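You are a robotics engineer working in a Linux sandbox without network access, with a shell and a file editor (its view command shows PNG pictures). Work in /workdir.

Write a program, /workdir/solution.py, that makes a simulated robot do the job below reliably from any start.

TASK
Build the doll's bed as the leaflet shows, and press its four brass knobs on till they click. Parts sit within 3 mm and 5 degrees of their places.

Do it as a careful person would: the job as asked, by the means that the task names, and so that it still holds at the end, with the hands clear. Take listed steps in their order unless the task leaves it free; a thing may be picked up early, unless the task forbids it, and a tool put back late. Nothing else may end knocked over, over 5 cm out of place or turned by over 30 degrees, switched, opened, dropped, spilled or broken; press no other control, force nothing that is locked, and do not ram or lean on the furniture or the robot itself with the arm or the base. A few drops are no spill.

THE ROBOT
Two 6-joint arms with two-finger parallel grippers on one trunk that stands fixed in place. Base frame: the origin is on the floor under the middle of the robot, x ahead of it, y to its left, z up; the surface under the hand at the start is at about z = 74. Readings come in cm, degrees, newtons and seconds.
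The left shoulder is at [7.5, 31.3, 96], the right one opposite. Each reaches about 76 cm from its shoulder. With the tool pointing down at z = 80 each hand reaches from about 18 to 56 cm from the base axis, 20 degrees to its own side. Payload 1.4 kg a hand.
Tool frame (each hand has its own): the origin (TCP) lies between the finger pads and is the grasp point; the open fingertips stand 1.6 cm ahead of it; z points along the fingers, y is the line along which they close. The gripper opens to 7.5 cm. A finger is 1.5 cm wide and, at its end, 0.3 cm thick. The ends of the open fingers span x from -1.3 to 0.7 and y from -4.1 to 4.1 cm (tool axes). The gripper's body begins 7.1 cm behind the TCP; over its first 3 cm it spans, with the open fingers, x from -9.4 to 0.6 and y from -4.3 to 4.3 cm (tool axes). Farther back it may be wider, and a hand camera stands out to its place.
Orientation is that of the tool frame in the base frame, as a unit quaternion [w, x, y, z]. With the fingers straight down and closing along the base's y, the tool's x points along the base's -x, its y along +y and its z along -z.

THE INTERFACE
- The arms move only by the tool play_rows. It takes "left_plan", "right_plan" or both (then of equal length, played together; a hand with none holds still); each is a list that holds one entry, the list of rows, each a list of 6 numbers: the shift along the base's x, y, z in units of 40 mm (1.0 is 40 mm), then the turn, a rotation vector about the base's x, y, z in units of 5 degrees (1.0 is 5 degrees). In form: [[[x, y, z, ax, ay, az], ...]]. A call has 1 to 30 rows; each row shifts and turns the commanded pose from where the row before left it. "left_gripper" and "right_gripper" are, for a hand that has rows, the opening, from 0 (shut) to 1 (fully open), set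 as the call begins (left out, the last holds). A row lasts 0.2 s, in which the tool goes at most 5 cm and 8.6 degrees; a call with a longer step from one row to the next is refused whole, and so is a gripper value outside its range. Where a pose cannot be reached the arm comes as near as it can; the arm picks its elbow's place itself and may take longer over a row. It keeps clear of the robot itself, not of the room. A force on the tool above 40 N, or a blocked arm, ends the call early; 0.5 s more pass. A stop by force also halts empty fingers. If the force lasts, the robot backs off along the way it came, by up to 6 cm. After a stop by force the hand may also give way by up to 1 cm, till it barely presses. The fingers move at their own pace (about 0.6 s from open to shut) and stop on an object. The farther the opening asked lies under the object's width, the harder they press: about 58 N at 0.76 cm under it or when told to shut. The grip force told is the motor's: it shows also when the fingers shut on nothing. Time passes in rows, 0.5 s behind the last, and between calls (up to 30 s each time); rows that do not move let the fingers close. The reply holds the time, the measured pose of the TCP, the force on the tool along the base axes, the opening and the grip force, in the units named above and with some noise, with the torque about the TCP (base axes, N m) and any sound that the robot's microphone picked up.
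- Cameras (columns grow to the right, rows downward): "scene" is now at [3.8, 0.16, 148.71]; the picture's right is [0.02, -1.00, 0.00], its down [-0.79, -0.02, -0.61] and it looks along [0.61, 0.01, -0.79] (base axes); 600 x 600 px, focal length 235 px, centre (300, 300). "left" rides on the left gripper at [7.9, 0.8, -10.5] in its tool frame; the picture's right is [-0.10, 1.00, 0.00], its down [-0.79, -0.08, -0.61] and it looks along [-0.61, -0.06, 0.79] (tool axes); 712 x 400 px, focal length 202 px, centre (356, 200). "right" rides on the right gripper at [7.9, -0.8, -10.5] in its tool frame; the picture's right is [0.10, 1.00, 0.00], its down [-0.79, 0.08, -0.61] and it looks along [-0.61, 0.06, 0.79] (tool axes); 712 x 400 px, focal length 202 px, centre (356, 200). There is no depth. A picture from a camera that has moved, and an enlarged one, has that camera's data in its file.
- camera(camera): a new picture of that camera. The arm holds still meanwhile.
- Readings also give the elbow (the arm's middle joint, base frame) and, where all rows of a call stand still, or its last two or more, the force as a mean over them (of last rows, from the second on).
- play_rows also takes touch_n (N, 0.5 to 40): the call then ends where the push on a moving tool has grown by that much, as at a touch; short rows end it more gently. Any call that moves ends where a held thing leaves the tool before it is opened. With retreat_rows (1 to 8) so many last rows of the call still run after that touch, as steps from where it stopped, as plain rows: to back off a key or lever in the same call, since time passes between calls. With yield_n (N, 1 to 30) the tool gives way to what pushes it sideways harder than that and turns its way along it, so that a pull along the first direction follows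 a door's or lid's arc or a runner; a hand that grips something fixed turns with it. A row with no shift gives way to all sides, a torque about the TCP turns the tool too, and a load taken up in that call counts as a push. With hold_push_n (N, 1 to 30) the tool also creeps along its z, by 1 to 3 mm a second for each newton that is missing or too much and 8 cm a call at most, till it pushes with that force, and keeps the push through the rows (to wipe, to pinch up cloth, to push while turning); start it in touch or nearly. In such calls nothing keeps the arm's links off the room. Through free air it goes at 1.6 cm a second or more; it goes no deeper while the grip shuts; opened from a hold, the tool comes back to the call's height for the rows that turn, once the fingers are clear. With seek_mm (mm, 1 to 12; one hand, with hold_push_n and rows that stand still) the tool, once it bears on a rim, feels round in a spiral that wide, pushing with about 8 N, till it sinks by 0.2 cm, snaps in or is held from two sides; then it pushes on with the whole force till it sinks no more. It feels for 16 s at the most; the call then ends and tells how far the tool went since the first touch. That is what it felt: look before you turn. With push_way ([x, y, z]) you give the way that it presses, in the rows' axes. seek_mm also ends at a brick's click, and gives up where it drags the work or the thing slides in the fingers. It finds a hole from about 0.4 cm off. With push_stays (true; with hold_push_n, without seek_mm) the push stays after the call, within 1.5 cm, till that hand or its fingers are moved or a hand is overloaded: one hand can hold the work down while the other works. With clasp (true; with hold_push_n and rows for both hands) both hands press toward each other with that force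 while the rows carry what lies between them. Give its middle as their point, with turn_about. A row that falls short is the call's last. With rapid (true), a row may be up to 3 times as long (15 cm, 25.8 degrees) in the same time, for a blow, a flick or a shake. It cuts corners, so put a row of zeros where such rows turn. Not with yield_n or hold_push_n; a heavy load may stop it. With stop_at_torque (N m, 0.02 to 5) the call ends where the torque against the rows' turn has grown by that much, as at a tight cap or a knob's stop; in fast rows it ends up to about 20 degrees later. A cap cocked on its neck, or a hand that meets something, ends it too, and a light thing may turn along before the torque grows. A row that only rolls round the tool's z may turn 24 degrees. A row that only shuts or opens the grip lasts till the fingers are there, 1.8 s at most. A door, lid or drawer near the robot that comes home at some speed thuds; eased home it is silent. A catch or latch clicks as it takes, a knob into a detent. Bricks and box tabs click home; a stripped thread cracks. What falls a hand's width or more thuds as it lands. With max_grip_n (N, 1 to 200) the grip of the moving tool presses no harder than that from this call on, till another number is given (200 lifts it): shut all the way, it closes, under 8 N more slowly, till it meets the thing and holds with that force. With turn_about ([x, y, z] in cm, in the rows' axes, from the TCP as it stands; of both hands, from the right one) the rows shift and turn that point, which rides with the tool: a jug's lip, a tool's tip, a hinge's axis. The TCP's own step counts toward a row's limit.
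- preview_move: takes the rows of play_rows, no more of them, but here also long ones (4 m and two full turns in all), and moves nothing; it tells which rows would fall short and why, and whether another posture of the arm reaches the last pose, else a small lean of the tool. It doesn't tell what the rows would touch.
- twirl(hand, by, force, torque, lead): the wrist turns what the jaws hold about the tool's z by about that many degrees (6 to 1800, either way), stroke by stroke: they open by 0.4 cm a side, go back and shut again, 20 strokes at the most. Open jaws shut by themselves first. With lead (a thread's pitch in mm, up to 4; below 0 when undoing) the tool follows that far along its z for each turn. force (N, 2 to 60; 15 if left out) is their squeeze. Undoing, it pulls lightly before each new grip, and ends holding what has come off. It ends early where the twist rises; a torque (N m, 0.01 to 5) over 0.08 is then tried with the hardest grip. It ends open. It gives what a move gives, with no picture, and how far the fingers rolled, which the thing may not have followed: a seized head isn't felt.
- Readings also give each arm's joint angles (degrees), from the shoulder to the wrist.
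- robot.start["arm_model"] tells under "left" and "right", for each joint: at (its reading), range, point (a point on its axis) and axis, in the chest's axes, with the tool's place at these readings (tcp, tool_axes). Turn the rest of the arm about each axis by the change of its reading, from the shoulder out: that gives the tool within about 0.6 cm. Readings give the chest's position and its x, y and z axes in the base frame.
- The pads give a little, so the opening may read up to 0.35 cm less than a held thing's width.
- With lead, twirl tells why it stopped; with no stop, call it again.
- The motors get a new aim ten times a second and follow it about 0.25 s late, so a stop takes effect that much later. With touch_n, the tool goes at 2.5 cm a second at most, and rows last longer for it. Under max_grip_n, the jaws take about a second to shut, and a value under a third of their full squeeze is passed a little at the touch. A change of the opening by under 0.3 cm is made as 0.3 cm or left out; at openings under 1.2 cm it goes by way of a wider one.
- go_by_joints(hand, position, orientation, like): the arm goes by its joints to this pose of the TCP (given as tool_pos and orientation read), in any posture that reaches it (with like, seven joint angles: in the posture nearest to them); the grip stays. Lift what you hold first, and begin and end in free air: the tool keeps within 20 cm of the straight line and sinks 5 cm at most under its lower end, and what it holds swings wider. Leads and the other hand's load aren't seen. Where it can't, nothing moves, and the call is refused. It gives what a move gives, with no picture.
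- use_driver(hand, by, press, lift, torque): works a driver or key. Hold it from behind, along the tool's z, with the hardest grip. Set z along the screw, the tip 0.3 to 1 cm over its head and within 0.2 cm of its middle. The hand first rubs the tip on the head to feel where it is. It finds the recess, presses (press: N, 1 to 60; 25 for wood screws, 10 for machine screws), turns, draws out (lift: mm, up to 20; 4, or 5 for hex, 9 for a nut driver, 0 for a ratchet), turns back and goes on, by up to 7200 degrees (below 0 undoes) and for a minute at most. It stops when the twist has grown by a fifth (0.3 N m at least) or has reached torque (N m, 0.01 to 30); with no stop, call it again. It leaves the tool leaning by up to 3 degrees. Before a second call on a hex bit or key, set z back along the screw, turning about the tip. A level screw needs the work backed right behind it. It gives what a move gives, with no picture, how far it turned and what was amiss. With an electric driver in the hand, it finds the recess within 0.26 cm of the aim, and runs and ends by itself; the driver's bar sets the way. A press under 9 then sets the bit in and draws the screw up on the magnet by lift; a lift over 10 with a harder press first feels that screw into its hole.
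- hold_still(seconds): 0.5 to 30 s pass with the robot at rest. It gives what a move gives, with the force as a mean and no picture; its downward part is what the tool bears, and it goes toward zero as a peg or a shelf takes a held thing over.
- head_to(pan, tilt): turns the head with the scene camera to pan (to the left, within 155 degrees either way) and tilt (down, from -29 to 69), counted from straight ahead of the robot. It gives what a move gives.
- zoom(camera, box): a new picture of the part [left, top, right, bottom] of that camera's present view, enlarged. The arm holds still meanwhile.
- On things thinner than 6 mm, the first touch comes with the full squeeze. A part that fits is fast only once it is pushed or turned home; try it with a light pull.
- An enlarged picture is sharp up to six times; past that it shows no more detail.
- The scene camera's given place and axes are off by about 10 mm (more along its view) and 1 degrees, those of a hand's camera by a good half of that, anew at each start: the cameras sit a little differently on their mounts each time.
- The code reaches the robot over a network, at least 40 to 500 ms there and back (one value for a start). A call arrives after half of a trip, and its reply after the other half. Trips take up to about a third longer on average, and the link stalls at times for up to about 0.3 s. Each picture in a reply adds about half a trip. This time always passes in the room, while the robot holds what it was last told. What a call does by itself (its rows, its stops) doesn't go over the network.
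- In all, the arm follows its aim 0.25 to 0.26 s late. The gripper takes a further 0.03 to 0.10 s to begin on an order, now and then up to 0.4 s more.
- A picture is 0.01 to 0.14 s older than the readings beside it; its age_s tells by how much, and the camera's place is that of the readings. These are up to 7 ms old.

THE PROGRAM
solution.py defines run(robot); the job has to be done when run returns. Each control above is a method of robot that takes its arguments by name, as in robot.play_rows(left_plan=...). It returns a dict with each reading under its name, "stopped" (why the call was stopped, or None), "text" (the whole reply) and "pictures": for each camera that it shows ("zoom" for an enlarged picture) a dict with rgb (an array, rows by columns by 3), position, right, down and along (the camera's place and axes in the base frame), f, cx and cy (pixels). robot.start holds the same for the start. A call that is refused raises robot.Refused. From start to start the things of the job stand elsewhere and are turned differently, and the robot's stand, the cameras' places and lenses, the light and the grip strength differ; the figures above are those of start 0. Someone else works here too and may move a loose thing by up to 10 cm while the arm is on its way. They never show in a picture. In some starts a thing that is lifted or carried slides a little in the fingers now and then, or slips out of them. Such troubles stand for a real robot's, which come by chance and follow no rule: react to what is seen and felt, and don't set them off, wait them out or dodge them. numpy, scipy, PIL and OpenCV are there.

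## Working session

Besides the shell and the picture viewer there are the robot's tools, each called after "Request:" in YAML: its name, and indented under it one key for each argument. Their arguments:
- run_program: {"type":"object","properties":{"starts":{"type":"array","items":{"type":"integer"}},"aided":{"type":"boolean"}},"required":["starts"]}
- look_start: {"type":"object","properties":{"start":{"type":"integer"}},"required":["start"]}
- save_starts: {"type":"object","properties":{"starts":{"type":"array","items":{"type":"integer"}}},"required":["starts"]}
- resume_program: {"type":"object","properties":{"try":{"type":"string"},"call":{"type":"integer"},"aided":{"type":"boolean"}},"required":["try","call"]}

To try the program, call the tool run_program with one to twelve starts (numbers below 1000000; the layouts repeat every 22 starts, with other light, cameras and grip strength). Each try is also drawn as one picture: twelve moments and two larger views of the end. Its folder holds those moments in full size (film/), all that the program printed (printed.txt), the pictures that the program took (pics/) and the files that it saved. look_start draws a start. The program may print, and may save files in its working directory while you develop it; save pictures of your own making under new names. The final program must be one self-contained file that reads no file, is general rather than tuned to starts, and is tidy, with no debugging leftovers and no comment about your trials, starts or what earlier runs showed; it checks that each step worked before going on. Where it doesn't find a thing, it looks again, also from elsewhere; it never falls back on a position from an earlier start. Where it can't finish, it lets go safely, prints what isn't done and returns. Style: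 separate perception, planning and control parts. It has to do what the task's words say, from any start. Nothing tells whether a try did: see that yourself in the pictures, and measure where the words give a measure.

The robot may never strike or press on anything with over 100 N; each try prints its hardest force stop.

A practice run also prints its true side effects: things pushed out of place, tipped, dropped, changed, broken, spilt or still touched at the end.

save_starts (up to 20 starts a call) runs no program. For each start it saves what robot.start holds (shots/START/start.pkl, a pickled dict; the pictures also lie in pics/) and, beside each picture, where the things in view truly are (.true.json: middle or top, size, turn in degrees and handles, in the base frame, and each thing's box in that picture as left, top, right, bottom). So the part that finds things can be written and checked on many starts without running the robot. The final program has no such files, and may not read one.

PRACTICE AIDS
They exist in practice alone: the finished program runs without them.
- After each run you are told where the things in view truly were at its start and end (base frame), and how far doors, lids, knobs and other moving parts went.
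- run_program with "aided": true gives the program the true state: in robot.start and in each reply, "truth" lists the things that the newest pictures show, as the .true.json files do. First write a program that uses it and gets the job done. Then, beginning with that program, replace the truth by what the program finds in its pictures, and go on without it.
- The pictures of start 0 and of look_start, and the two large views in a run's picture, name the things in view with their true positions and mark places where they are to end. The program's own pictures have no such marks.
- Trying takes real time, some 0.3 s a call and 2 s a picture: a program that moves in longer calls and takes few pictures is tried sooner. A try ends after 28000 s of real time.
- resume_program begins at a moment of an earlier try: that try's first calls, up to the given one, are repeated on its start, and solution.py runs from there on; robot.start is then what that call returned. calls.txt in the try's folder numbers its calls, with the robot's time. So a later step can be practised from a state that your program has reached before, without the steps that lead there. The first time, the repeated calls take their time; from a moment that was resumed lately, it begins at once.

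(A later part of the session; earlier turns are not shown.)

```bash
cd /workdir; cat src/b_robot.py; sed -n 1,120p src/a_geometry.py
```

```text
# ======================================================================================
# Models of the robot (the gripper in its tool frame)
# ======================================================================================

FULL_OPENING, TIP_Z = 7.5, 1.6

# Cuts through a finger: z, front x, back x, and inner and outer y from its gripping face.
FINGER_CUTS = np.array([(TIP_Z, 0.6, -0.5, 0, 0.26), (0, 0.66, -1.96, 0, 0.5),
                        (-1, 0.66, -2.84, 0.07, 0.71), (-3, 0.72, -4.64, 0.2, 1.43),
                        (-4.2, 0.75, -6.8, 0.26, 1.9), (-5, 0.78, -9.6, 0.3, 2.2)])


def finger_solid(side):
    cuts = [box(back, front, side * inner, side * outer, z, z)
            for z, front, back, inner, outer in FINGER_CUTS]
    pieces = [np.vstack(pair) for pair in zip(cuts, cuts[1:])]
    return Solid(pieces, bulk=pieces, sharp=100, veil=0.12)


def screen(*boxes):
    pieces = [box(*limits) for limits in boxes]
    return Solid(pieces, bulk=pieces, spacing=50, veil=0.2)


FINGER_SOLIDS = {side: finger_solid(side) for side in (1, -1)}
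FINGER_FEET = {side: screen((-9.8, 0.8, -2 * side, 2.2 * side, -6.8, -5)) for side in (1, -1)}
PALM = screen((-10, 0.6, -4.9, 4.9, -9.3, -5.6), (-7.5, -1.3, -3.1, 3.1, -20, -9))
CAMERA_MOUNT = screen((-2, 8, -2, 2, -12.6, -11), (6.5, 12, -3.3, 3.3, -15, -9.5))
LINK_SCREENS = {1: screen((-6.5, 6.5, -6.5, 6.5, 0, 32)),
                2: screen((-10.5, -1.5, -4.5, 4.5, -3, 28)),
                3: screen((-4, 4, -4, 4, -3, 4), (-11.5, -3.5, -3.4, 3.4, 3, 11))}


def beads(start, end, radius, count):
    return np.c_[np.linspace(start, end, count), np.full(count, radius)]


def finger_balls():
    """Balls (x, y, z, radius) that fill the finger on the side of +y."""
    balls = []
    for z in (TIP_Z - 0.14, 1.0, 0.4, -0.4, -1.4, -2.6, -3.8, -5.0):
        _, front, back, _, outer = (np.interp(-z, -FINGER_CUTS[:, 0], c) for c in FINGER_CUTS.T)
        r = outer / 2
        count = int(np.ceil((front - back) / (0.7 + 1.2 * r))) + 1
        balls.append(beads((front - r, r, z), (back + r, r, z), r, count))
    return np.vstack(balls + [beads((-0.4, 1.1, -6.2), (-8.8, 1.1, -6.2), 1.4, 4)])


FINGER_BALLS = finger_balls()
PALM_BALLS = np.vstack([beads((-1.2, y, -7.6), (-8.2, y, -7.6), 2.3, 4) for y in (-3, 0, 3)]
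                       + [beads((-4.4, 0, -11), (-4.4, 0, -17), 3.8, 3),
                          beads((0.5, 0, -11.8), (5.5, 0, -11.8), 1.6, 3),
                          beads((9.3, -0.8, -12.3), (9.3, 0.8, -12.3), 3.0, 2)])
LINK_BALLS = {1: beads((0, 0, 16), (0, 0, 26.4), 7.0, 2), 2: beads((-6, 0, 4), (-6, 0, 24.5), 5.5, 5),
              3: beads((-5, 0, 7.4), (-8.5, 0, 7.4), 4.3, 2)}
TRUNK_BOXES = np.array([[(-15, -42, 0), (17.5, 42, 92)], [(-6, -6, 90), (8, 6, 160)]], float)


def gripper_balls(opening):
    finger = FINGER_BALLS + (0, opening / 2, 0, 0)
    return np.vstack([finger, finger * (1, -1, 1, 1), PALM_BALLS])


def spin(axis, degrees):
    """Rotation matrices about axis 0, 1 or 2 for an array of angles."""
    c, s = np.cos(np.radians(degrees)), np.sin(np.radians(degrees))
    a, b = (axis + 1) % 3, (axis + 2) % 3
    R = np.zeros(np.shape(degrees) + (3, 3))
    R[..., axis, axis], R[..., a, a], R[..., b, b], R[..., a, b], R[..., b, a] = 1, c, c, -s, s
    return R


class Linkage:
    """Kinematics of one arm. Joint angles count from the upright pose, alike for both arms."""

    AXES = (2, 1, 1, 1, 0, 2)
    LINKS = np.array([(2, 0, 0), (0, 0, 26.4), (-6, 0, 24.5), (0, 0, 7.4), (0, 0, 0), (4.4, 0, 16.63)])
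    LISTED = [0, 1, 3, 4, 5, 6]
    UPRIGHT = np.array([0, 0, 0, 0, 90, 0])
    STRAIGHTEST_ELBOW = 22.0

    def __init__(self, model, chest):
        self.base = np.r_[model["point"][0][:2], model["point"][1][2]] + np.round(chest, 1)
        mirror = np.sign(model["axis"][0][2])
        self.signs = np.array([mirror, 1, 1, 1, mirror, mirror])
        ends = (np.array(model["range"])[self.LISTED].T - self.UPRIGHT) * self.signs
        self.low, self.high = ends.min(0), ends.max(0)
        self.low[2] = self.STRAIGHTEST_ELBOW

    def from_reading(self, angles):
        return (np.array(angles)[self.LISTED] - self.UPRIGHT) * self.signs

    def chain(self, q):
        """Places of the six joints and the TCP, and the axes of the six links."""
        q = np.asarray(q, float)
        places, axes, R = [np.broadcast_to(self.base, q.shape[:-1] + (3,))], [], np.eye(3)
        for j in range(6):
            R = R @ spin(self.AXES[j], q[..., j])
            axes.append(R)
            places.append(places[-1] + R @ self.LINKS[j])
        return places, axes

    def pose(self, q):
        places, axes = self.chain(q)
        return Pose(places[-1], axes[-1])

    def jacobian(self, q):
        """Shift (cm) and turn (radians) of the tool for a degree of each joint."""
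        places, axes = self.chain(q)
        ways = np.array([R[:, k] for R, k in zip(axes, self.AXES)])
        return np.radians(np.c_[cross(ways, places[-1] - np.array(places[:-1])), ways].T)

    def levers(self, q):
        """How much the hand's weight bears on the four middle joints, about 1 for a usual load."""
        places, axes = self.chain(q)
        weight = (places[4] + places[6]) / 2
        return np.stack([cross(weight - places[j], -EZ + 0 * weight)[..., None, :]
                         @ axes[j][..., self.AXES[j], None] / reach
                         for j, reach in ((1, 30), (2, 30), (3, 15), (4, 15))], -1)[..., 0, 0, :]

    def solve(self, p, R):
        """Joint angles, elbow up, for one tool pose or many; NaN where it is too far."""
        wrist = p - R @ self.LINKS[5] - self.base
        heading = np.degrees(np.arctan2(wrist[..., 1], wrist[..., 0]))
        R = spin(2, -heading) @ R
        side = -np.arcsin(np.clip(R[..., 1, 2], -1, 1))
        roll = np.arctan2(R[..., 1, 0], R[..., 1, 1])
        pitch = (np.arctan2(R[..., 0, 2], R[..., 2, 2]) + 1) % (2 * np.pi) - 1
        out = np.hypot(wrist[..., 0], wrist[..., 1]) - self.LINKS[0, 0] - self.LINKS[3, 2] * np.sin(pitch)
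        up = wrist[..., 2] - self.LINKS[3, 2] * np.cos(pitch)
        upper, fore = norm(self.LINKS[1]), norm(self.LINKS[2])
        cosine = (out ** 2 + up ** 2 - upper ** 2 - fore ** 2) / (2 * upper * fore)
        bend = np.arccos(np.where(np.abs(cosine) <= 1, cosine, np.nan))
        shoulder = np.arctan2(out, up) - np.arctan2(fore * np.sin(bend), upper + fore * np.cos(bend))
        elbow = bend - np.arctan2(self.LINKS[2, 0], self.LINKS[2, 2])
        rest = np.degrees([shoulder, elbow, pitch - shoulder - elbow, side, roll])
        return np.stack([heading, *rest], -1)

    def room(self, q):
        """Degrees left to the nearest joint limit."""
        return np.nan_to_num(np.minimum(q - self.low, self.high - q), nan=-99).min(-1)


class Calibration:
    """Tracks how far an arm truly stands from its readings, as a Kalman filter.

    The state holds six joint offsets, the sag of four joints under the arm's weight, a shift of
    the base, and six joint errors that hold only near the pose of the last look.
    """

    SPREAD = np.r_[np.full(6, 2.0), np.full(4, 0.8), 1.4, 1.4, 0.4, 0.15, 0.15, 0.15, 0.3, 0.3, 0.3]
    DRIFT = 0.012
    NEAR = 70.0
    LOCAL = slice(13, 19)

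    def __init__(self, linkage):
        self.linkage = linkage
        self.x = np.zeros(len(self.SPREAD))
        self.P = np.diag(self.SPREAD ** 2)
        self.looked_at = np.zeros(6)

    def _kept(self, q):
        return np.exp(-np.linalg.norm(q - self.looked_at, axis=-1) / self.NEAR)

    def error(self, q):
        """True joint angles less the read ones."""
        error = self.x[:6] + self._kept(q)[..., None] * self.x[self.LOCAL]
        error[..., 1:5] += self.x[6:10] * self.linkage.levers(q)
        return error

    @property
    def shift(self):
        return self.x[10:13]

    def chain(self, q):
        places, axes = self.linkage.chain(q + self.error(q))
        return [place + self.shift for place in places], axes

    def pose(self, q):
        places, axes = self.chain(q)
        return Pose(places[-1], axes[-1])

    def solve(self, p, R):
        """The readings at which the tool truly has this pose."""
        true = self.linkage.solve(p - self.shift, R)
        return true - self.error(true - self.error(true))

    def _predict(self, q):
        kept, scale = self._kept(q), np.ones(len(self.x))
        scale[self.LOCAL] = kept
        fresh = np.full(len(self.x), self.DRIFT ** 2 * (1 - kept))
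        fresh[self.LOCAL] = self.SPREAD[self.LOCAL] ** 2 * (1 - kept ** 2 + 0.03)
        J = self.linkage.jacobian(q + self.error(q))
        H = np.c_[J, J[:, 1:5] * self.linkage.levers(q), np.eye(6, 3), J]
        return self.x * scale, self.P * np.outer(scale, scale) + np.diag(fresh), H

    def doubt(self, q):
        """Uncertainty of the tool's pose, as a basis for `Fit`."""
        _, P, H = self._predict(q)
        return np.linalg.cholesky(H @ P @ H.T + 1e-12 * np.eye(6))

    def learn(self, q, pose, covariance):
        """Takes in a fitted tool pose; the covariance is in units of `doubt`."""
        doubt, expected = self.doubt(q), self.pose(q)
        x, P, H = self._predict(q)
        gain = P @ np.linalg.solve(doubt, H).T
        self.x, self.looked_at = x, q.copy()
        for _ in range(2):
            self.x = self.x + gain @ np.linalg.solve(doubt, expected.twist_to(pose))
            expected = self.pose(q)
        self.P = P - gain @ (np.eye(6) - covariance) @ gain.T
"""Builds the doll's bed: two ends, two rails, five slats, two heart panels, four knobs.

Lengths are in cm and angles in degrees unless a name says otherwise.
Sections: geometry, models, perception, planning, control, the job.
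"""
import collections
import contextlib
import itertools

import cv2
import numpy as np
from scipy import ndimage, optimize, sparse
from scipy.spatial import ConvexHull
from scipy.spatial.transform import Rotation

cv2.setNumThreads(1)

# ======================================================================================
# Geometry
# ======================================================================================

EX, EY, EZ = np.eye(3)


def unit(v):
    v = np.asarray(v, float)
    return v / np.maximum(np.linalg.norm(v, axis=-1, keepdims=True), 1e-12)


def norm(v):
    return float(np.linalg.norm(v))


def cross(a, b):
    return a[..., [1, 2, 0]] * b[..., [2, 0, 1]] - a[..., [2, 0, 1]] * b[..., [1, 2, 0]]


def rot(axis, degrees):
    """Rotation matrix about a unit axis."""
    x, y, z = axis
    c, s = np.cos(np.radians(degrees)), np.sin(np.radians(degrees))
    k = 1 - c
    return np.array([[c + x * x * k, x * y * k - z * s, x * z * k + y * s],
                     [y * x * k + z * s, c + y * y * k, y * z * k - x * s],
                     [z * x * k - y * s, z * y * k + x * s, c + z * z * k]])


def rot_vec(radians):
    return rot(unit(radians), np.degrees(norm(radians)))


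def swing(a, b):
    """The least rotation that takes one unit vector to another."""
    axis = cross(a, b)
    return rot(unit(axis), np.degrees(np.arctan2(norm(axis), a @ b)))


def turn_of(matrix):
    """Rotation vector (radians) of a rotation matrix."""
    return Rotation.from_matrix(matrix).as_rotvec()


def first(pair):
    return pair[0]


def wrap(degrees, period=360.0):
    return (degrees + period / 2) % period - period / 2


class Pose:
    """A rigid transform; `a @ b` chains two, calling one maps points."""

    def __init__(self, p=(0, 0, 0), R=None):
        self.p = np.array(p, float)
        self.R = np.eye(3) if R is None else np.array(R, float)

    def __matmul__(self, other):
        return Pose(self.p + self.R @ other.p, self.R @ other.R)

    def __call__(self, points):
        return np.asarray(points, float) @ self.R.T + self.p

    @property
    def inv(self):
        return Pose(-self.R.T @ self.p, self.R.T)

    @property
    def yaw(self):
        return float(np.degrees(np.arctan2(self.R[1, 0], self.R[0, 0])))

    @property
    def tilt(self):
        return float(np.degrees(np.arccos(np.clip(self.R[2, 2], -1, 1))))

    def shifted(self, shift):
        return Pose(self.p + shift, self.R)

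    def turned(self, R, about):
        return Pose(about + R @ (self.p - about), R @ self.R)

    def twist_to(self, other):
        """Shift and turn (radians) that lead to another pose."""
        return np.r_[other.p - self.p, turn_of(other.R @ self.R.T)]

    def gap_to(self, other):
        """Distance and angle to another pose."""
        twist = self.twist_to(other)
        return norm(twist[:3]), float(np.degrees(norm(twist[3:])))

    def toward(self, other, share):
        R = rot_vec(share * turn_of(other.R @ self.R.T)) @ self.R
        return Pose(self.p + share * (other.p - self.p), R)


def flat_pose(x, y, z, yaw):
    return Pose((x, y, z), rot(EZ, yaw))


def box(x0, x1, y0, y1, z0, z1):
```

```bash
cd /workdir; cat dev/ev.sh dev/rail2.py dev/ed.py; for s in 24 4 5 10 25 19 15 12; do echo == $s; grep -E "fill (near|far) rail|SETBACK|CONFIRM.*rail" runs/019_start$s/log.txt | cut -c1-150 | head -24; done
```

```text
#!/bin/bash
# ev.sh RUN [FROM TO] : events only
awk -v a=${2:-0} -v b=${3:-99999} '$1>=a && $1<=b' /workdir/runs/$1/log.txt | grep -E "SETBACK|MOVE|CONFIRM|FORGET|!!|END|ENTER|PRESS |SQUARE|found|lookout None|Error" | sed 's/  */ /g; s/^ //; s/ slot (.*T\[/ T[/; s/ d\[.*//; s/ rough False//; s/\(\.[0-9]\)[0-9]/\1/g; s/ t0\.0)/)/g; s/,74\.9 / /g' | cut -d' ' -f1,3- | awk '{ if ($2=="ENTER") {e=e substr($3,1,1)} else { if (e!="") printf "%s ", e; e=""; print } }' | cut -c1-${4:-125}
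import sys,re; sys.path.insert(0,'/workdir/dev')
from rp import *
r=Run(sys.argv[1]); a,b=int(sys.argv[2]),int(sys.argv[3]); W=r.W
L={}; ev={}
for l in open(r.d+'/log.txt'):
    w=l.split()
    if w[0].isdigit():
        t=' '.join(w[2:])
        if t.startswith('study off'): L[int(w[0])]=re.findall(r'T\[([^\]]*)\] y(\S+) t(\S+)',t)
        elif t.startswith(('ENTER','SETBACK','CONFIRM')): ev[int(w[0])]=ev.get(int(w[0]),'')+' '+t[:30]
for f in r.R:
    if f['t']=='fit' and a<=f['n']<=b and f['n'] in L:
        restore(r.job,f['after']); S=r.job.planner.slots; p=[p for p in W.parts if W.held(p)][0]
        if p.kind!='rail': continue
        sl=[s for s in S if s.part is None][0]; g=nearest_twin('rail',p.pose,sl.pose); o=''
        for s,be in zip((-1,1),sl.bearings):
            d=(g(np.array([s*13.5,0,0]))-be.p)@sl.pose.R*10; o+=f'{d[0]:5.1f}{d[1]:5.1f}{d[2]:5.1f} /'
        T=L[f['n']]
        print(f['n'],o,f'roll {np.degrees(g.R[2,1]):4.1f} tilt {g.tilt:.1f} T{T[0][2] if T else "?"} yaw {wrap(S[1].part.pose.yaw,180):.1f} {wrap(S[0].part.pose.yaw,180):.1f} T',*[f'{wrap(float(t[1])-90,180):.0f}'+('t'+t[2])*(t[2]!='0') for t in T[1:]],ev.get(f['n'],''))
def sub(f,a,b,n=1):
    s=open(f).read(); assert s.count(a)>=1,(f,a); assert n!=1 or s.count(a)==1,(f,a,s.count(a)); open(f,'w').write(s.replace(a,b))
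def between(f,a,b,new):
    s=open(f).read(); assert s.count(a)==1,(f,a,s.count(a)); i=s.index(a); j=s.index(b,i) if b else len(s); open(f,'w').write(s[:i]+new+s[j:])
A,M,B,F,D,W,G,P,R,H,J=[f'/workdir/src/{n}.py' for n in 'a_geometry b_models b_robot c_fit d_find e_world f_grasps g_plan h_drive i_hand j_job'.split()]
== 24
 131  252.6 ---- fill far rail
 144  288.4 ---- fill far rail
 226  387.3   CONFIRM True far rail (51.04,-8.58,79.30 y89.2 t0.3) slot (51.04,-8.56,79.33 y89.2 t0.0) T[51.8, -8.6, 80.9] y90.0 t0 d[ 0.76 -0.02  0.1
 226  387.3 ---- fill near rail
 754 1009.8   SETBACK the near rail doesn't go in
 766 1038.7 ---- fill near rail
 911 1210.3   SETBACK a pose is out of reach
 950 1272.0 ---- fill near rail
1182 1537.8   SETBACK the near rail doesn't go in
1238 1625.0 ---- fill near rail
1256 1661.8   SETBACK a pose is out of reach
1272 1694.3 ---- fill near rail
1289 1727.4   SETBACK a pose is out of reach
1305 1759.8 ---- fill near rail
1320 1790.0   SETBACK a pose is out of reach
== 4
  89  151.4   SETBACK something keeps the fingers from the knob
 133  199.4 ---- fill far rail
 247  304.9   CONFIRM True far rail (47.63,-12.15,79.30 y90.0 t0.4) slot (47.64,-12.11,79.33 y90.1 t0.0) T[46.9, -12.0, 80.9] y90.0 t0 d[-0.75  0.14  
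 247  304.9 ---- fill near rail
 437  474.1   SETBACK the near rail doesn't go in
 533  574.0 ---- fill near rail
 738  746.1   SETBACK the near rail doesn't go in
 779  796.0 ---- fill near rail
1324 1261.7   SETBACK a pose is out of reach
1367 1311.1 ---- fill near rail
1374 1328.3   SETBACK the rail left the fingers
1380 1334.4 ---- fill near rail
1602 1525.1   SETBACK a pose is out of reach
1656 1582.7 ---- fill near rail
1933 1816.7   SETBACK a pose is out of reach
== 5
  50  112.7   SETBACK the knob isn't where it was
  58  128.1   SETBACK a pose is out of reach
 173  285.4 ---- fill far rail
 325  409.2   CONFIRM True far rail (47.76,6.21,79.32 y90.0 t0.2) slot (47.73,6.27,79.33 y90.0 t0.0) T[47.2, 5.4, 80.9] y90.0 t0 d[-0.56 -0.81  0.08]
 325  409.2 ---- fill near rail
 878  844.2   SETBACK the near rail doesn't go in
 932  904.9 ---- fill near rail
1144 1089.3   CONFIRM True near rail (37.09,7.18,79.36 y91.1 t0.2) slot (37.12,7.25,79.33 y91.1 t0.0) T[36.6, 6.5, 80.9] y-89.0 t0 d[-0.49 -0.69  0.04
2061 2013.8   SETBACK no way is clear
2062 2020.4  SETBACK no way is clear
2062 2020.4  SETBACK no way is clear
2062 2020.4  SETBACK no way is clear
2062 2020.4  SETBACK no way is clear
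2062 2020.4  SETBACK no way is clear
2062 2020.4 SETBACK no way is clear
== 10
 110  195.1 ---- fill far rail
 126  234.4 ---- fill far rail
 225  344.8   CONFIRM True far rail (47.85,-11.61,79.29 y91.0 t0.3) slot (47.81,-11.58,79.33 y91.0 t0.0) T[47.2, -12.2, 80.9] y91.0 t0 d[-0.66 -0.59  
 249  379.0 ---- fill near rail
 642  812.5   SETBACK the near rail doesn't go in
 691  887.3 ---- fill near rail
 873 1094.5   CONFIRM False near rail (35.62,-10.77,79.25 y87.7 t0.1) slot (35.66,-10.41,79.33 y87.8 t0.0) T[35.0, -11.3, 80.9] y88.0 t0 d[-0.62 -0.53
 879 1100.8   CONFIRM True near rail (35.57,-10.73,79.30 y87.7 t0.1) slot (35.61,-10.46,79.33 y87.7 t0.0) T[35.0, -11.3, 80.9] y88.0 t0 d[-0.57 -0.57 
1385 1889.7  SETBACK no knob was within reach
== 25
 144  221.1 ---- fill far rail
 158  253.8 ---- fill far rail
 250  334.5   CONFIRM True far rail (51.04,-2.45,79.30 y89.0 t0.1) slot (51.02,-2.41,79.33 y89.1 t0.0) T[51.8, -1.6, 80.9] y89.0 t0 d[0.76 0.85 0.1 ]
 281  365.9 ---- fill near rail
 618  616.0   SETBACK the near rail doesn't go in
 674  677.6 ---- fill near rail
1076  987.0   SETBACK the near rail doesn't go in
1122 1040.5 ---- fill near rail
1253 1155.8   SETBACK a pose is out of reach
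1311 1215.7 ---- fill near rail
1556 1411.2   CONFIRM True near rail (40.14,-1.86,79.31 y88.3 t0.1) slot (40.18,-1.77,79.33 y88.2 t0.0) T[41.0, -1.0, 80.9] y-91.0 t0 d[0.86 0.86 0.09
2262 2154.1   SETBACK a pose is out of reach
== 19
 131  199.9 ---- fill far rail
 145  231.3 ---- fill far rail
 359  395.5   CONFIRM True far rail (52.41,0.21,79.31 y90.1 t0.3) slot (52.40,0.24,79.33 y90.1 t0.0) T[52.0, 0.0, 80.9] y91.0 t0 d[-0.4  -0.22  0.09]
 400  434.7 ---- fill near rail
 415  462.4 ---- fill near rail
 524  557.8   CONFIRM True near rail (40.59,0.81,79.36 y89.7 t0.7) slot (40.66,0.96,79.33 y89.8 t0.0) T[40.2, 0.0, 80.9] y-90.0 t0 d[-0.41 -0.82  0.04
1186 1280.7   SETBACK a pose is out of reach
1196 1293.1   SETBACK a pose is out of reach
1207 1306.5   SETBACK a pose is out of reach
== 15
  95  202.4   SETBACK the tall end left the fingers
 160  271.9 ---- fill far rail
 241  346.4   CONFIRM True far rail (47.27,-14.64,79.30 y88.3 t0.4) slot (47.29,-14.61,79.33 y88.2 t0.0) T[47.0, -13.7, 80.9] y90.0 t0 d[-0.28  0.94  
 241  346.4 ---- fill near rail
 365  463.4   CONFIRM True near rail (35.56,-14.19,79.31 y88.4 t0.3) slot (35.58,-14.17,79.33 y88.4 t0.0) T[35.3, -13.6, 80.9] y90.0 t0 d[-0.27  0.59 
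== 12
  52  134.5   SETBACK a pose is out of reach
 128  249.8 ---- fill far rail
 142  286.9 ---- fill far rail
 252  433.0   CONFIRM True far rail (52.79,-6.87,79.28 y90.5 t0.0) slot (52.77,-6.85,79.33 y90.4 t0.0) T[52.0, -6.9, 80.9] y91.0 t0 d[-0.79 -0.03  0.1
 289  489.3 ---- fill near rail
 469  732.1   CONFIRM True near rail (41.50,-6.88,79.28 y89.8 t0.1) slot (41.49,-6.97,79.33 y90.0 t0.0) T[40.8, -7.0, 80.9] y-90.0 t0 d[-0.7  -0.12  0
 610  988.8   SETBACK the slat isn't where it was
 754 1231.9   SETBACK the tall panel isn't where it was
1032 1672.9   SETBACK the fingers have no room about the knob
1112 1818.5  SETBACK no knob was within reach
1131 1860.2  SETBACK no knob was within reach
1149 1900.2  SETBACK no knob was within reach
1167 1940.6  SETBACK no knob was within reach
1189 1983.6   SETBACK the knob left the fingers
1210 2028.9  SETBACK no knob was within reach
```

```bash
cd /workdir; sed -n '/^class Frame/,$p' src/a_geometry.py | head -40; sed -n '/^def freedom/,/^class Fit/p' src/c_fit.py | head -30;  sed -n '/^class Fit/,$p' src/c_fit.py; sed -n '1,/^class Finder/p' src/d_find.py | sed -n '/^def floor_at/,$p;/^class Part/,/^def /p' | head -120
```

```text
class Frame:
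    """A pose that may ride on another frame; a frame with a solid is a body."""

    def __init__(self, local, parent=None, solid=None):
        self.local, self.parent, self.solid = local, parent, solid

    @property
    def pose(self):
        return self.local if self.parent is None else self.parent.pose @ self.local

    def place(self, pose, parent=None):
        self.parent = parent
        self.local = pose if parent is None else parent.pose.inv @ pose

    def rides_on(self, frame):
        return self is frame or (self.parent is not None and self.parent.rides_on(frame))


def box_gaps(points, bodies):
    """Distance from each point to the nearest of the boxes that enclose these bodies."""
    flat = np.reshape(points, (-1, 3)).astype(np.float32)
    gaps = np.full(len(flat), 50.0, np.float32)
    for body in bodies:
        pose = body.pose
        local = (flat - pose.p.astype(np.float32)) @ pose.R.astype(np.float32)
        for low, high in body.solid.bulk.astype(np.float32):
            outside = np.maximum(np.maximum(low - local, local - high), 0)
            np.minimum(gaps, np.einsum("na,na->n", outside, outside) ** 0.5, out=gaps)
    return gaps.reshape(np.shape(points)[:-1])
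def freedom(shift, turn):
    """Independent uncertainties of a pose: cm along, and degrees about, its parent's axes."""
    basis = np.diag(np.r_[np.broadcast_to(shift, 3), np.radians(np.broadcast_to(turn, 3))])
    return basis[:, basis.any(0)]


def on_table(shift, turn):
    return freedom((shift, shift, 0), (0, 0, turn))


class Fit:
class Fit:
    """Moves frames, each within its uncertainty, till the bodies' edges meet the pictures'."""

    POINT_ERROR, LINE_ERROR = 0.6, 0.3  # pixels
    MODEL_ERROR, MISMATCH = 0.02, 0.035

    def __init__(self, views, bodies, free, screens=(), spacing=9):
        self.views, self.bodies, self.free, self.spacing = views, list(bodies), free, spacing
        self.screens = self.bodies + [s for s in screens if s not in self.bodies]
        self.start = {frame: frame.local for frame in free}
        ends = np.cumsum([basis.shape[1] for basis in free.values()])
        self.slots = {f: slice(e - b.shape[1], e) for (f, b), e in zip(free.items(), ends)}
        self.x = np.zeros(ends[-1])
        self.covariance = np.eye(ends[-1])
        self.support = {}

    def set(self, x):
        self.x = x
        for frame, basis in self.free.items():
            twist, start = basis @ x[self.slots[frame]], self.start[frame]
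            frame.local = Pose(start.p + twist[:3], rot_vec(twist[3:]) @ start.R)

    def search_for(self, frame, bodies, views=None):
        """Coarse search for one of the frames alone, by some of the bodies."""
        frame.local = self.start[frame]
        alone = Fit(views or self.views, bodies, {frame: self.free[frame]}, self.screens, self.spacing)
        alone.search(tries=300 * len(alone.x))
        self.x[self.slots[frame]] = alone.x

    def undo(self):
        self.set(np.zeros_like(self.x))

    def outlines(self, spacing):
        centres = np.array([s.pose(s.solid.centre) for s in self.screens])
        radii = np.array([s.solid.radius + s.solid.veil for s in self.screens])
        found = []
        for view in self.views:
            rays = centres - view.camera.pose.p
            away = np.linalg.norm(rays, axis=1)
            spread = np.where(away > radii, np.arcsin(np.minimum(radii / away, 1)), np.pi)
            frame = unit(view.rays([(0, 0), view.size / 2, view.size]))
            field = np.arccos(frame @ frame[1] - 1e-9).max()
            for i, body in enumerate(self.bodies):
                if np.arccos(unit(rays[i]) @ frame[1] * 0.999999) < field + spread[i]:
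                    apart = np.arccos(unit(rays) @ unit(rays[i]) * 0.999999)
                    before = (apart < spread + spread[i]) & (away - radii < away[i] + radii[i])
                    others = view.outside(self.screens[k] for k in np.flatnonzero(before))
                    found.append(Outline(view, body, others, spacing))
        return [outline for outline in found if len(outline.points) > 2]

    def search(self, tries=2500, most=260):
        """Coarse search for the best overlay within the uncertainties; returns its score."""
        random = np.random.default_rng(0)
        outlines = self.outlines(self.spacing)
        if not outlines:
            return 0.0
        sets = []
        for outline in outlines:
            pixels, normals, _ = outline.image()
            pick = random.permutation(len(pixels))[:max(25, most // len(outlines))]
            angle = np.arctan2(normals[pick, 1], normals[pick, 0])
            bins = np.round(angle / np.pi * View.BINS).astype(int) % View.BINS
            sets.append((outline.view, pixels[pick], bins, outline.motion(self.free)[pick]))
        count = sum(len(pixels) for _, pixels, _, _ in sets)
        spread = sum(np.einsum("nka,nla->kl", m, m) for *_, m in sets) / count
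        power, axes = np.linalg.eigh(spread)
        reach = np.sqrt(np.maximum(power, 1e-9))
        blur = max(1.5, reach.max() / 3.5)
        steps = (random.normal(size=(tries, len(reach))) * 1.2 * reach / np.hypot(reach, blur)) @ axes.T
        while True:
            score = -0.004 * np.sum((self.x + steps) ** 2, 1)
            for view, pixels, bins, motion in sets:
                own = np.sqrt(np.mean(np.sum(motion ** 2, (1, 2))) / reach.dot(reach))
                shrink = int(2 ** np.clip(np.round(np.log2(blur * own / 1.3 + 1e-9)), 0, 4))
                maps = view.edge_map(shrink)
                spots = [np.clip((pixels[:, a] + steps @ motion[..., a].T + 0.5) / shrink + 1,
                                 0, maps.shape[2 - a] - 1).astype(np.int32) for a in (0, 1)]
                score = score + maps[bins, spots[1], spots[0]].sum(1) / count
            order = np.argsort(-score)
            if blur <= 1.5:
                self.set(self.x + steps[order[0]])
                return float(score[order[0]])
            wander = np.minimum(1.0 * blur / reach, 0.8)
            blur = max(1.5, blur / 1.6)
            parents = steps[order[(random.random(tries // 2) ** 2 * tries / 25).astype(int)]]
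            steps = np.vstack([steps[order[:20]],
                               parents + (random.normal(size=parents.shape) * wander) @ axes.T])

    def _measure(self, outlines, reach):
        """For all edge points: their motion, the edges near them, their lines, and pixels to the cm."""
        parts, lines = [], 0
        for outline in outlines:
            pixels, normals, _ = outline.image()
            scale = outline.view.f / outline.view.project(outline.body.pose(outline.points))[1]
            own = np.unique(outline.lines, return_inverse=True)[1]
            within = max(reach, 2.5 * np.hypot(0.6, self.MISMATCH * np.median(scale)))
            parts.append((np.einsum("nka,na->nk", outline.motion(self.free), normals),
                          *outline.view.edges_across(pixels, normals, within), own + lines, scale))
            lines += own.max() + 1
        return [np.concatenate(part) for part in zip(*parts)]

    def _solve(self, rows, offsets, like, lines, scale):
        """The least-squares step and its normal matrix; the points of a line share one error."""
        share = like.sum(1) + 1e-9
        rows = np.c_[rows, np.sum(like * offsets, 1) / share]
        weight = share / self.POINT_ERROR ** 2
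        common = np.hypot(self.LINE_ERROR, self.MODEL_ERROR * scale)
        by_line = sparse.csr_matrix((weight * common, (lines, np.arange(len(lines)))))
        sums = by_line @ rows
        normal = rows.T @ (rows * weight[:, None]) - sums.T @ (sums / (1 + by_line @ common)[:, None])
        pull, normal = normal[:-1, -1] - self.x, normal[:-1, :-1] + np.eye(len(self.x))
        return np.linalg.solve(normal, pull), normal

    def refine(self, reaches=(8, 4)):
        """Least squares on the nearest edges; `support` then tells how well each body fits."""
        self.support = {}
        for reach in reaches:
            outlines = self.outlines(self.spacing)
            if not outlines:
                return self
            rows, offsets, strength, lines, scale = self._measure(outlines, reach)
            step, blur = np.zeros_like(self.x), np.hypot(0.6, self.MISMATCH * scale)[:, None]
            for width in np.geomspace(reach / 2, reach / 8, 6):
                miss = offsets - (rows @ step)[:, None]
                like = strength * np.exp(-0.5 * miss ** 2 / (width ** 2 + blur ** 2))
                like /= like.sum(1, keepdims=True) + 0.25
                step, normal = self._solve(rows, offsets, like, lines, scale)
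            self.set(self.x + step)
        self.covariance = np.linalg.inv(normal)
        hits = np.split(like.sum(1) / 0.8, np.cumsum([len(o.points) for o in outlines])[:-1])
        for outline, hit in zip(outlines, hits):
            self.support.setdefault(outline.body, []).extend(hit)
        return self

    def quality(self, body=None):
        """Share of a body's edge points (or of all) that lie on an edge in the pictures."""
        hits = [h for b, own in self.support.items() if body in (None, b) for h in own]
        return float(np.sum(hits) / (len(hits) + 4))

    def seen(self, body):
        return len(self.support.get(body, ()))
class Part(Frame):
    """A thing of the job, with the uncertainty of its pose in its parent's axes."""

    def __init__(self, kind, pose):
        super().__init__(pose, None, SOLIDS[kind])
        self.kind, self.family, self.slot = kind, family(kind), None
        self.set_loose(pose)

    def set_loose(self, pose, leeway=1.0):
        """Takes the part as lying by itself at a pose."""
        self.place(pose)
        self.doubt = on_table(0.12, 7 / self.solid.radius) * leeway

    @property
    def middle(self):
        return self.pose(self.solid.centre)

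    def corners(self, margin=0.0):
        return self.pose(self.solid.box(margin))


def floor_at(board, x, y):
def floor_at(board, x, y):
    """Height of what lies under places: the felt, or the table beside it."""
    local = board.pose.inv(np.stack(np.broadcast_arrays(x, y, 0.0), -1))
    return board.pose.p[2] - BOARD_THICK * np.any(np.abs(local[..., :2]) > BOARD_HALF, -1)


def on_edge(kind, pose, board):
    """Whether a part lies across the board's edge, where it may tilt."""
    return kind in ("slat", "rail", "knob") and np.ptp(floor_at(board, *pose(SOLIDS[kind].box())[:, :2].T)) > 0


def bedded(kind, pose, board):
    """The pose near this one in which a slat or rail lies lowest on the board's edge and the table."""
    solid = SOLIDS[kind]
    level = resting(kind, rot(EZ, pose.yaw) @ rot(EX, nearest_roll(kind, pose)), *pose(solid.centre)[:2], 0)
    points, middle = level(solid.points[::5]), level(solid.centre)
    rows, sunk = np.c_[points[:, :2] - middle[:2], np.ones(len(points))], floor_at(board, *points[:, :2].T) - points[:, 2]
    *slope, rise = optimize.linprog(EZ, -rows, -sunk, bounds=[(-0.4, 0.4), (-0.4, 0.4), (None, None)]).x
    return level.turned(swing(EZ, unit(EZ - (*slope, 0))), middle).shifted(EZ * rise)


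def looseness(kind, pose, tilting=False):
    """How a resting part may differ from a rough guess."""
    if kind == "knob":
        tilt = 12 if tilting or pose.tilt > 120 else 3
        return freedom((0.4, 0.4, 0.3 * tilting), (tilt, tilt, 15))
    turn = np.radians(45 / SOLIDS[kind].radius)
    along = np.diag([1.1, 0.5, 0.4 * tilting, 0.05 * tilting, 0.6 * turn * tilting, turn])
    return np.kron(np.eye(2), rot(EZ, pose.yaw)) @ along[:, along.any(0)]


class Finder:
```

```bash
cd /workdir; for s in 24 4 5 10 25 19 15 12; do echo -n "$s: "; awk '/---- fill .* rail/{on=1; printf " |"} /---- fill slat/{on=0} on&&/ENTER/{printf "%s", substr($4,1,1)} on&&/SETBACK/{printf "!"}' runs/019_start$s/log.txt; echo; done; python dev/rail2.py 019_start24 226 330 | head -30
```

```text
24:  | |TTTT |TTTTFTFFFFFFF! |FTTF! |TTTFF! |! |! |!
4:  |TTTT |TFTT! |TFFTT! |TTFTFFFFFFFTTFF! |! |TTFFFFFF! |TTFFFFF!
5:  |TTTTTT |TTTFFFFFTTFFTFTT! |TTTFTTTFT
10:  | |TTTT |TTFTFTFTTTTF! |TTFTT
25:  | |TTTT |TTTFFFTTTTTT! |TTFFTTTTFFTTT! |TTTF! |TTTTTTT
19:  | |TTTFTTFT | |TTTT
15:  |TTTT |TTTT
12:  | |TTTT |TTFTFT
244  -0.6-14.2 58.2 / -1.6-17.8 57.2 / roll -0.9 tilt 0.9 T1 yaw -0.7 -1.0 T 0 0 
249  -1.5 -4.0 45.8 / -2.7 -3.8 52.3 / roll -1.2 tilt 1.8 T2 yaw -0.7 -0.9 T 0 0 
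264   0.5 -0.6 30.4 / -0.6 -0.7 39.7 / roll -0.2 tilt 2.0 T2 yaw -0.8 -0.7 T 0 0 
276  -3.7 -4.9 41.8 / -4.7 -4.6 47.2 / roll -1.3 tilt 1.8 T2 yaw -0.8 -0.9 T 0 0 
283   0.6  0.5 31.8 /  0.0  0.2 42.3 / roll -0.1 tilt 2.2 T2 yaw -0.9 -0.8 T 0 0 
289  -0.8  0.4 21.6 / -0.4  1.2 33.5 / roll  0.4 tilt 2.5 T2 yaw -1.5 -0.9 T -1 0  ENTER True
299   0.2  1.1 23.6 /  0.1  0.6 31.1 / roll  1.6 tilt 2.2 T2 yaw -1.3 -1.0 T -1 0 
304   0.8 -0.4 23.3 /  0.6  0.1 32.2 / roll  1.1 tilt 2.2 T2 yaw -1.3 -1.0 T -1 0 
309   2.7  0.4 15.2 /  2.4  0.4 26.8 / roll  1.5 tilt 2.9 T3 yaw -1.3 -0.9 T -1 0  ENTER True
320  -3.9 -0.3 17.3 / -0.9 -0.9 25.5 / roll -0.4 tilt 1.8 T2 yaw -2.8 -1.1 T -2 0 
```

```bash
cd /workdir; cat dev/state.py; grep -n "gates\|misses\|\.keys(" src/*.py dev/*.py | cut -c1-170; sed -n '/^class Solid/,/def box/p' src/a_geometry.py | head -50
```

```text
import pickle,time,traceback,os,json,glob
def _P(p): return (p.p.copy(),p.R.copy())
def snap(job):
    W=job.world; tags={id(W.bed):'bed',**{id(a.tool):a.side for a in W.arms},**{id(p):k for k,p in enumerate(W.parts)}}
    def part(p): return dict(kind=p.kind,local=_P(p.local),parent=tags.get(id(p.parent)),doubt=p.doubt)
    idx=lambda p: W.parts.index(p) if p in W.parts else None
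    cams={id(W.scene):'scene',**{id(a.camera):a.side for a in W.arms}}
    S=job.planner.slots
    return dict(scene=_P(W.scene.local),board=_P(W.board.local),bed=_P(W.bed.local),felt={cams[id(k)]:v for k,v in W.felt.items()},
        readings={k:v for k,v in W.link.readings.items() if k not in('pictures','arm_model')},clicked=[S.index(s) for s in job.clicked],
        arms=[dict(cam=_P(a.camera.local),x=a.calibration.x.copy(),P=a.calibration.P.copy(),at=a.calibration.looked_at.copy(),aim=a.drive.aim.copy(),adrift=a.drive.adrift,lead=(a.drive.lasting.copy(),a.drive.passing.copy(),a.drive.learnt_at.copy()),
                   load=idx(job.hands[a].load),origin=job.hands[a].origin and _P(job.hands[a].origin),grasp=job.hands[a].grasp and (_P(job.hands[a].grasp.local),job.hands[a].grasp.width)) for a in W.arms],
        parts=[part(p) for p in W.parts],holder=W.holder and part(W.holder),site=S and _P(S[0].pose@Pose((0,-END_SPACING/2,0))),slots=[idx(s.part) for s in S])
def restore(job,s,readings=True):
    W=job.world; cams={'scene':W.scene,**{a.side:a.camera for a in W.arms}}
    def part(d):
        p=Part(d['kind'],Pose(*d['local'])); p.doubt=d['doubt']; return p
    W.scene.local,W.board.local,W.bed.local=(Pose(*s[k]) for k in('scene','board','bed')); W.felt={cams[k]:v for k,v in s['felt'].items()}
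    if readings: W.link.readings={**W.link.readings,**s['readings']}
    W.parts=[part(d) for d in s['parts']]; W.holder=s['holder'] and part(s['holder'])
    tags={'bed':W.bed,None:None,**{a.side:a.tool for a in W.arms},**dict(enumerate(W.parts))}
    for p,d in zip(W.parts,s['parts']): p.parent=tags[d['parent']]
    for a,d in zip(W.arms,s['arms']):
        a.camera.local=Pose(*d['cam']); c=a.calibration; c.x,c.P,c.looked_at=d['x'].copy(),d['P'].copy(),d['at'].copy(); a.drive.aim=d['aim']; a.drive.adrift=d.get('adrift',False)
        if isinstance(d['lead'],tuple): a.drive.lasting,a.drive.passing,a.drive.learnt_at=d['lead']
        h=job.hands[a]; h.origin=d.get('origin') and Pose(*d['origin']); h.load=None if d['load'] is None else W.parts[d['load']]; h.grasp=d['grasp'] and Grasp(Pose(*d['grasp'][0]),d['grasp'][1],0)
    if s['site']:
        job.planner.slots=bed_slots(Pose(*s['site']))
        for sl,k in zip(job.planner.slots,s['slots']):
            if k is not None: sl.part=W.parts[k]; sl.part.slot=sl
        job.clicked={job.planner.slots[k] for k in s.get('clicked',[])}
    W.update()
class FakeRobot:
    Refused=RuntimeError
    def __init__(s,st): s.start=st
def records(d):
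    out=[]
    with open(d+'/rec.pkl','rb') as f:
        while True:
            try: out.append(pickle.load(f))
            except Exception: return out
src/d_find.py:266:            misses = 0
src/d_find.py:268:                if len(found) == count or misses > patience:
src/d_find.py:280:                    misses += 1
src/f_grasps.py:147:def best_guess(misses):
src/f_grasps.py:150:    passing = ramp(np.abs(offsets[:, None] - np.r_[offsets, misses]), 0.11, 0.04)
src/f_grasps.py:164:        self.misses = collections.defaultdict(list)
src/f_grasps.py:180:    def gates(self):
src/f_grasps.py:193:            (best_guess(self.misses[2]) - spare, self.entry + half),
src/f_grasps.py:194:            (best_guess(self.misses[3]) + spare, self.entry - half))]
src/f_grasps.py:198:        self.misses[gate].append(self.gates[gate].inv(pose.p)[0] + best_guess(self.misses[gate]))
src/g_plan.py:335:        focus = joint_points(slot.kind, slot.gates[0]) + EZ * 0.3
src/i_hand.py:263:        focus = np.vstack([joint_points(part.kind, pose) for pose in (slot.gates[0], part.pose)])
src/i_hand.py:271:        return nearest_twin(slot.kind, slot.gates[k], self.load.pose)
src/i_hand.py:275:        part, keys, errors = self.load, slot.keys(k), [np.inf]
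src/i_hand.py:289:            self._dip(part, slot.gates[k].p[2] - bite)
src/i_hand.py:303:        """Takes the held part from over its slot through all its gates; returns whether it went."""
src/i_hand.py:305:        clear = max(slot.pose.p[2] + slot.top - slot.gates[0].p[2], 0) + 0.9
src/i_hand.py:308:        self.glide(self._tool_for(slot.gates[0], clear + 1.0), self._tool_for(slot.gates[0], clear + 0.1))
src/i_hand.py:310:        self.steer(part, self._gate(slot, 0), slot.keys(0), clear, slack=2.2, tries=4)
src/i_hand.py:311:        for k in range(len(slot.gates)):
src/i_hand.py:325:        fit = self.world.study(self.arm, joint_points(part.kind, slot.gates[0]), {part: part.doubt * 2})
dev/harness.py:78:        p=s.load; G=[s._gate(slot,k) for k in range(len(slot.gates))]; log('study off',*[((joint_points(p.kind,p.pose)-joint_points(p.kind,g))@g.R).rave
dev/harness.py:81:    hook(Slot,'note_miss',None,lambda s,c,r,k,p:log('MISS',k,np.array(s.misses[k]),float(best_guess(s.misses[k]))))
class Solid:
    """A union of convex pieces, with points along those edges that a camera can see.

    `lines` are edges drawn on its faces, `bulk` a few boxes that enclose it, and `veil` is
    the margin within which it counts as hiding what lies behind it.
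    """

    def __init__(self, pieces, lines=(), bulk=None, spacing=0.08, sharp=30.0, veil=0.0):
        self.pieces, self.veil = pieces, veil
        self.corners = np.vstack(pieces)
        self.low, self.high = self.corners.min(0), self.corners.max(0)
        self.centre = (self.low + self.high) / 2
        self.radius = norm(self.high - self.low) / 2
        self.bulk = np.array([(b.min(0), b.max(0)) for b in bulk or [self.corners]])
        self.balls = np.vstack([self._fill(low, high) for low, high in self.bulk])
        hulls = [ConvexHull(piece) for piece in pieces]
        planes = [np.unique(hull.equations.round(6) + 0.0, axis=0) for hull in hulls]
        self.planes = np.vstack(planes)
        self.first_plane = np.cumsum([0] + [len(p) for p in planes[:-1]])
        rows = [row for hull in hulls for row in self._hull_edges(hull, spacing)]
        edges = self._creases(np.vstack(rows))
        drawn = [self._sample(np.array(a), np.array(b), np.array(n), np.array(n), spacing)
                 for a, b, n in lines]
        edges = np.vstack([edges] + drawn)
        self.points, self.tangents, self.normals_a, self.normals_b = np.split(edges, 4, axis=1)
        bend = np.sum(self.normals_a * self.normals_b, 1)
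        self.sharp = (bend < np.cos(np.radians(sharp))) | (bend > 0.99999)
        foot = self.points - np.sum(self.points * self.tangents, 1)[:, None] * self.tangents
        lines = np.c_[foot + 0.0013, np.abs(self.tangents)].round(2)
        self.lines = np.unique(lines, axis=0, return_inverse=True)[1].ravel()

    @staticmethod
    def _fill(low, high):
        """Balls (x, y, z, radius) that roughly fill a box."""
        radius = max((high - low).min() / 2, 0.6, (high - low).max() / 30)
        counts = np.maximum(np.round((high - low) / (2 * radius)), 1).astype(int)
        steps = [low[a] + (np.arange(counts[a]) + 0.5) / counts[a] * (high - low)[a] for a in range(3)]
        return np.array([(*point, radius) for point in itertools.product(*steps)])

    @staticmethod
    def _sample(a, b, normal_a, normal_b, spacing):
        count = max(1, int(round(norm(b - a) / spacing)))
        points = a + (np.arange(count)[:, None] + 0.5) / count * (b - a)
        return np.c_[points, np.tile(np.r_[unit(b - a), normal_a, normal_b], (count, 1))]

    def _hull_edges(self, hull, spacing):
        normals = hull.equations[:, :3]
        for i, neighbours in enumerate(hull.neighbors):
            for k, j in enumerate(neighbours):
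                if j > i and normals[i] @ normals[j] < 0.9995:
```

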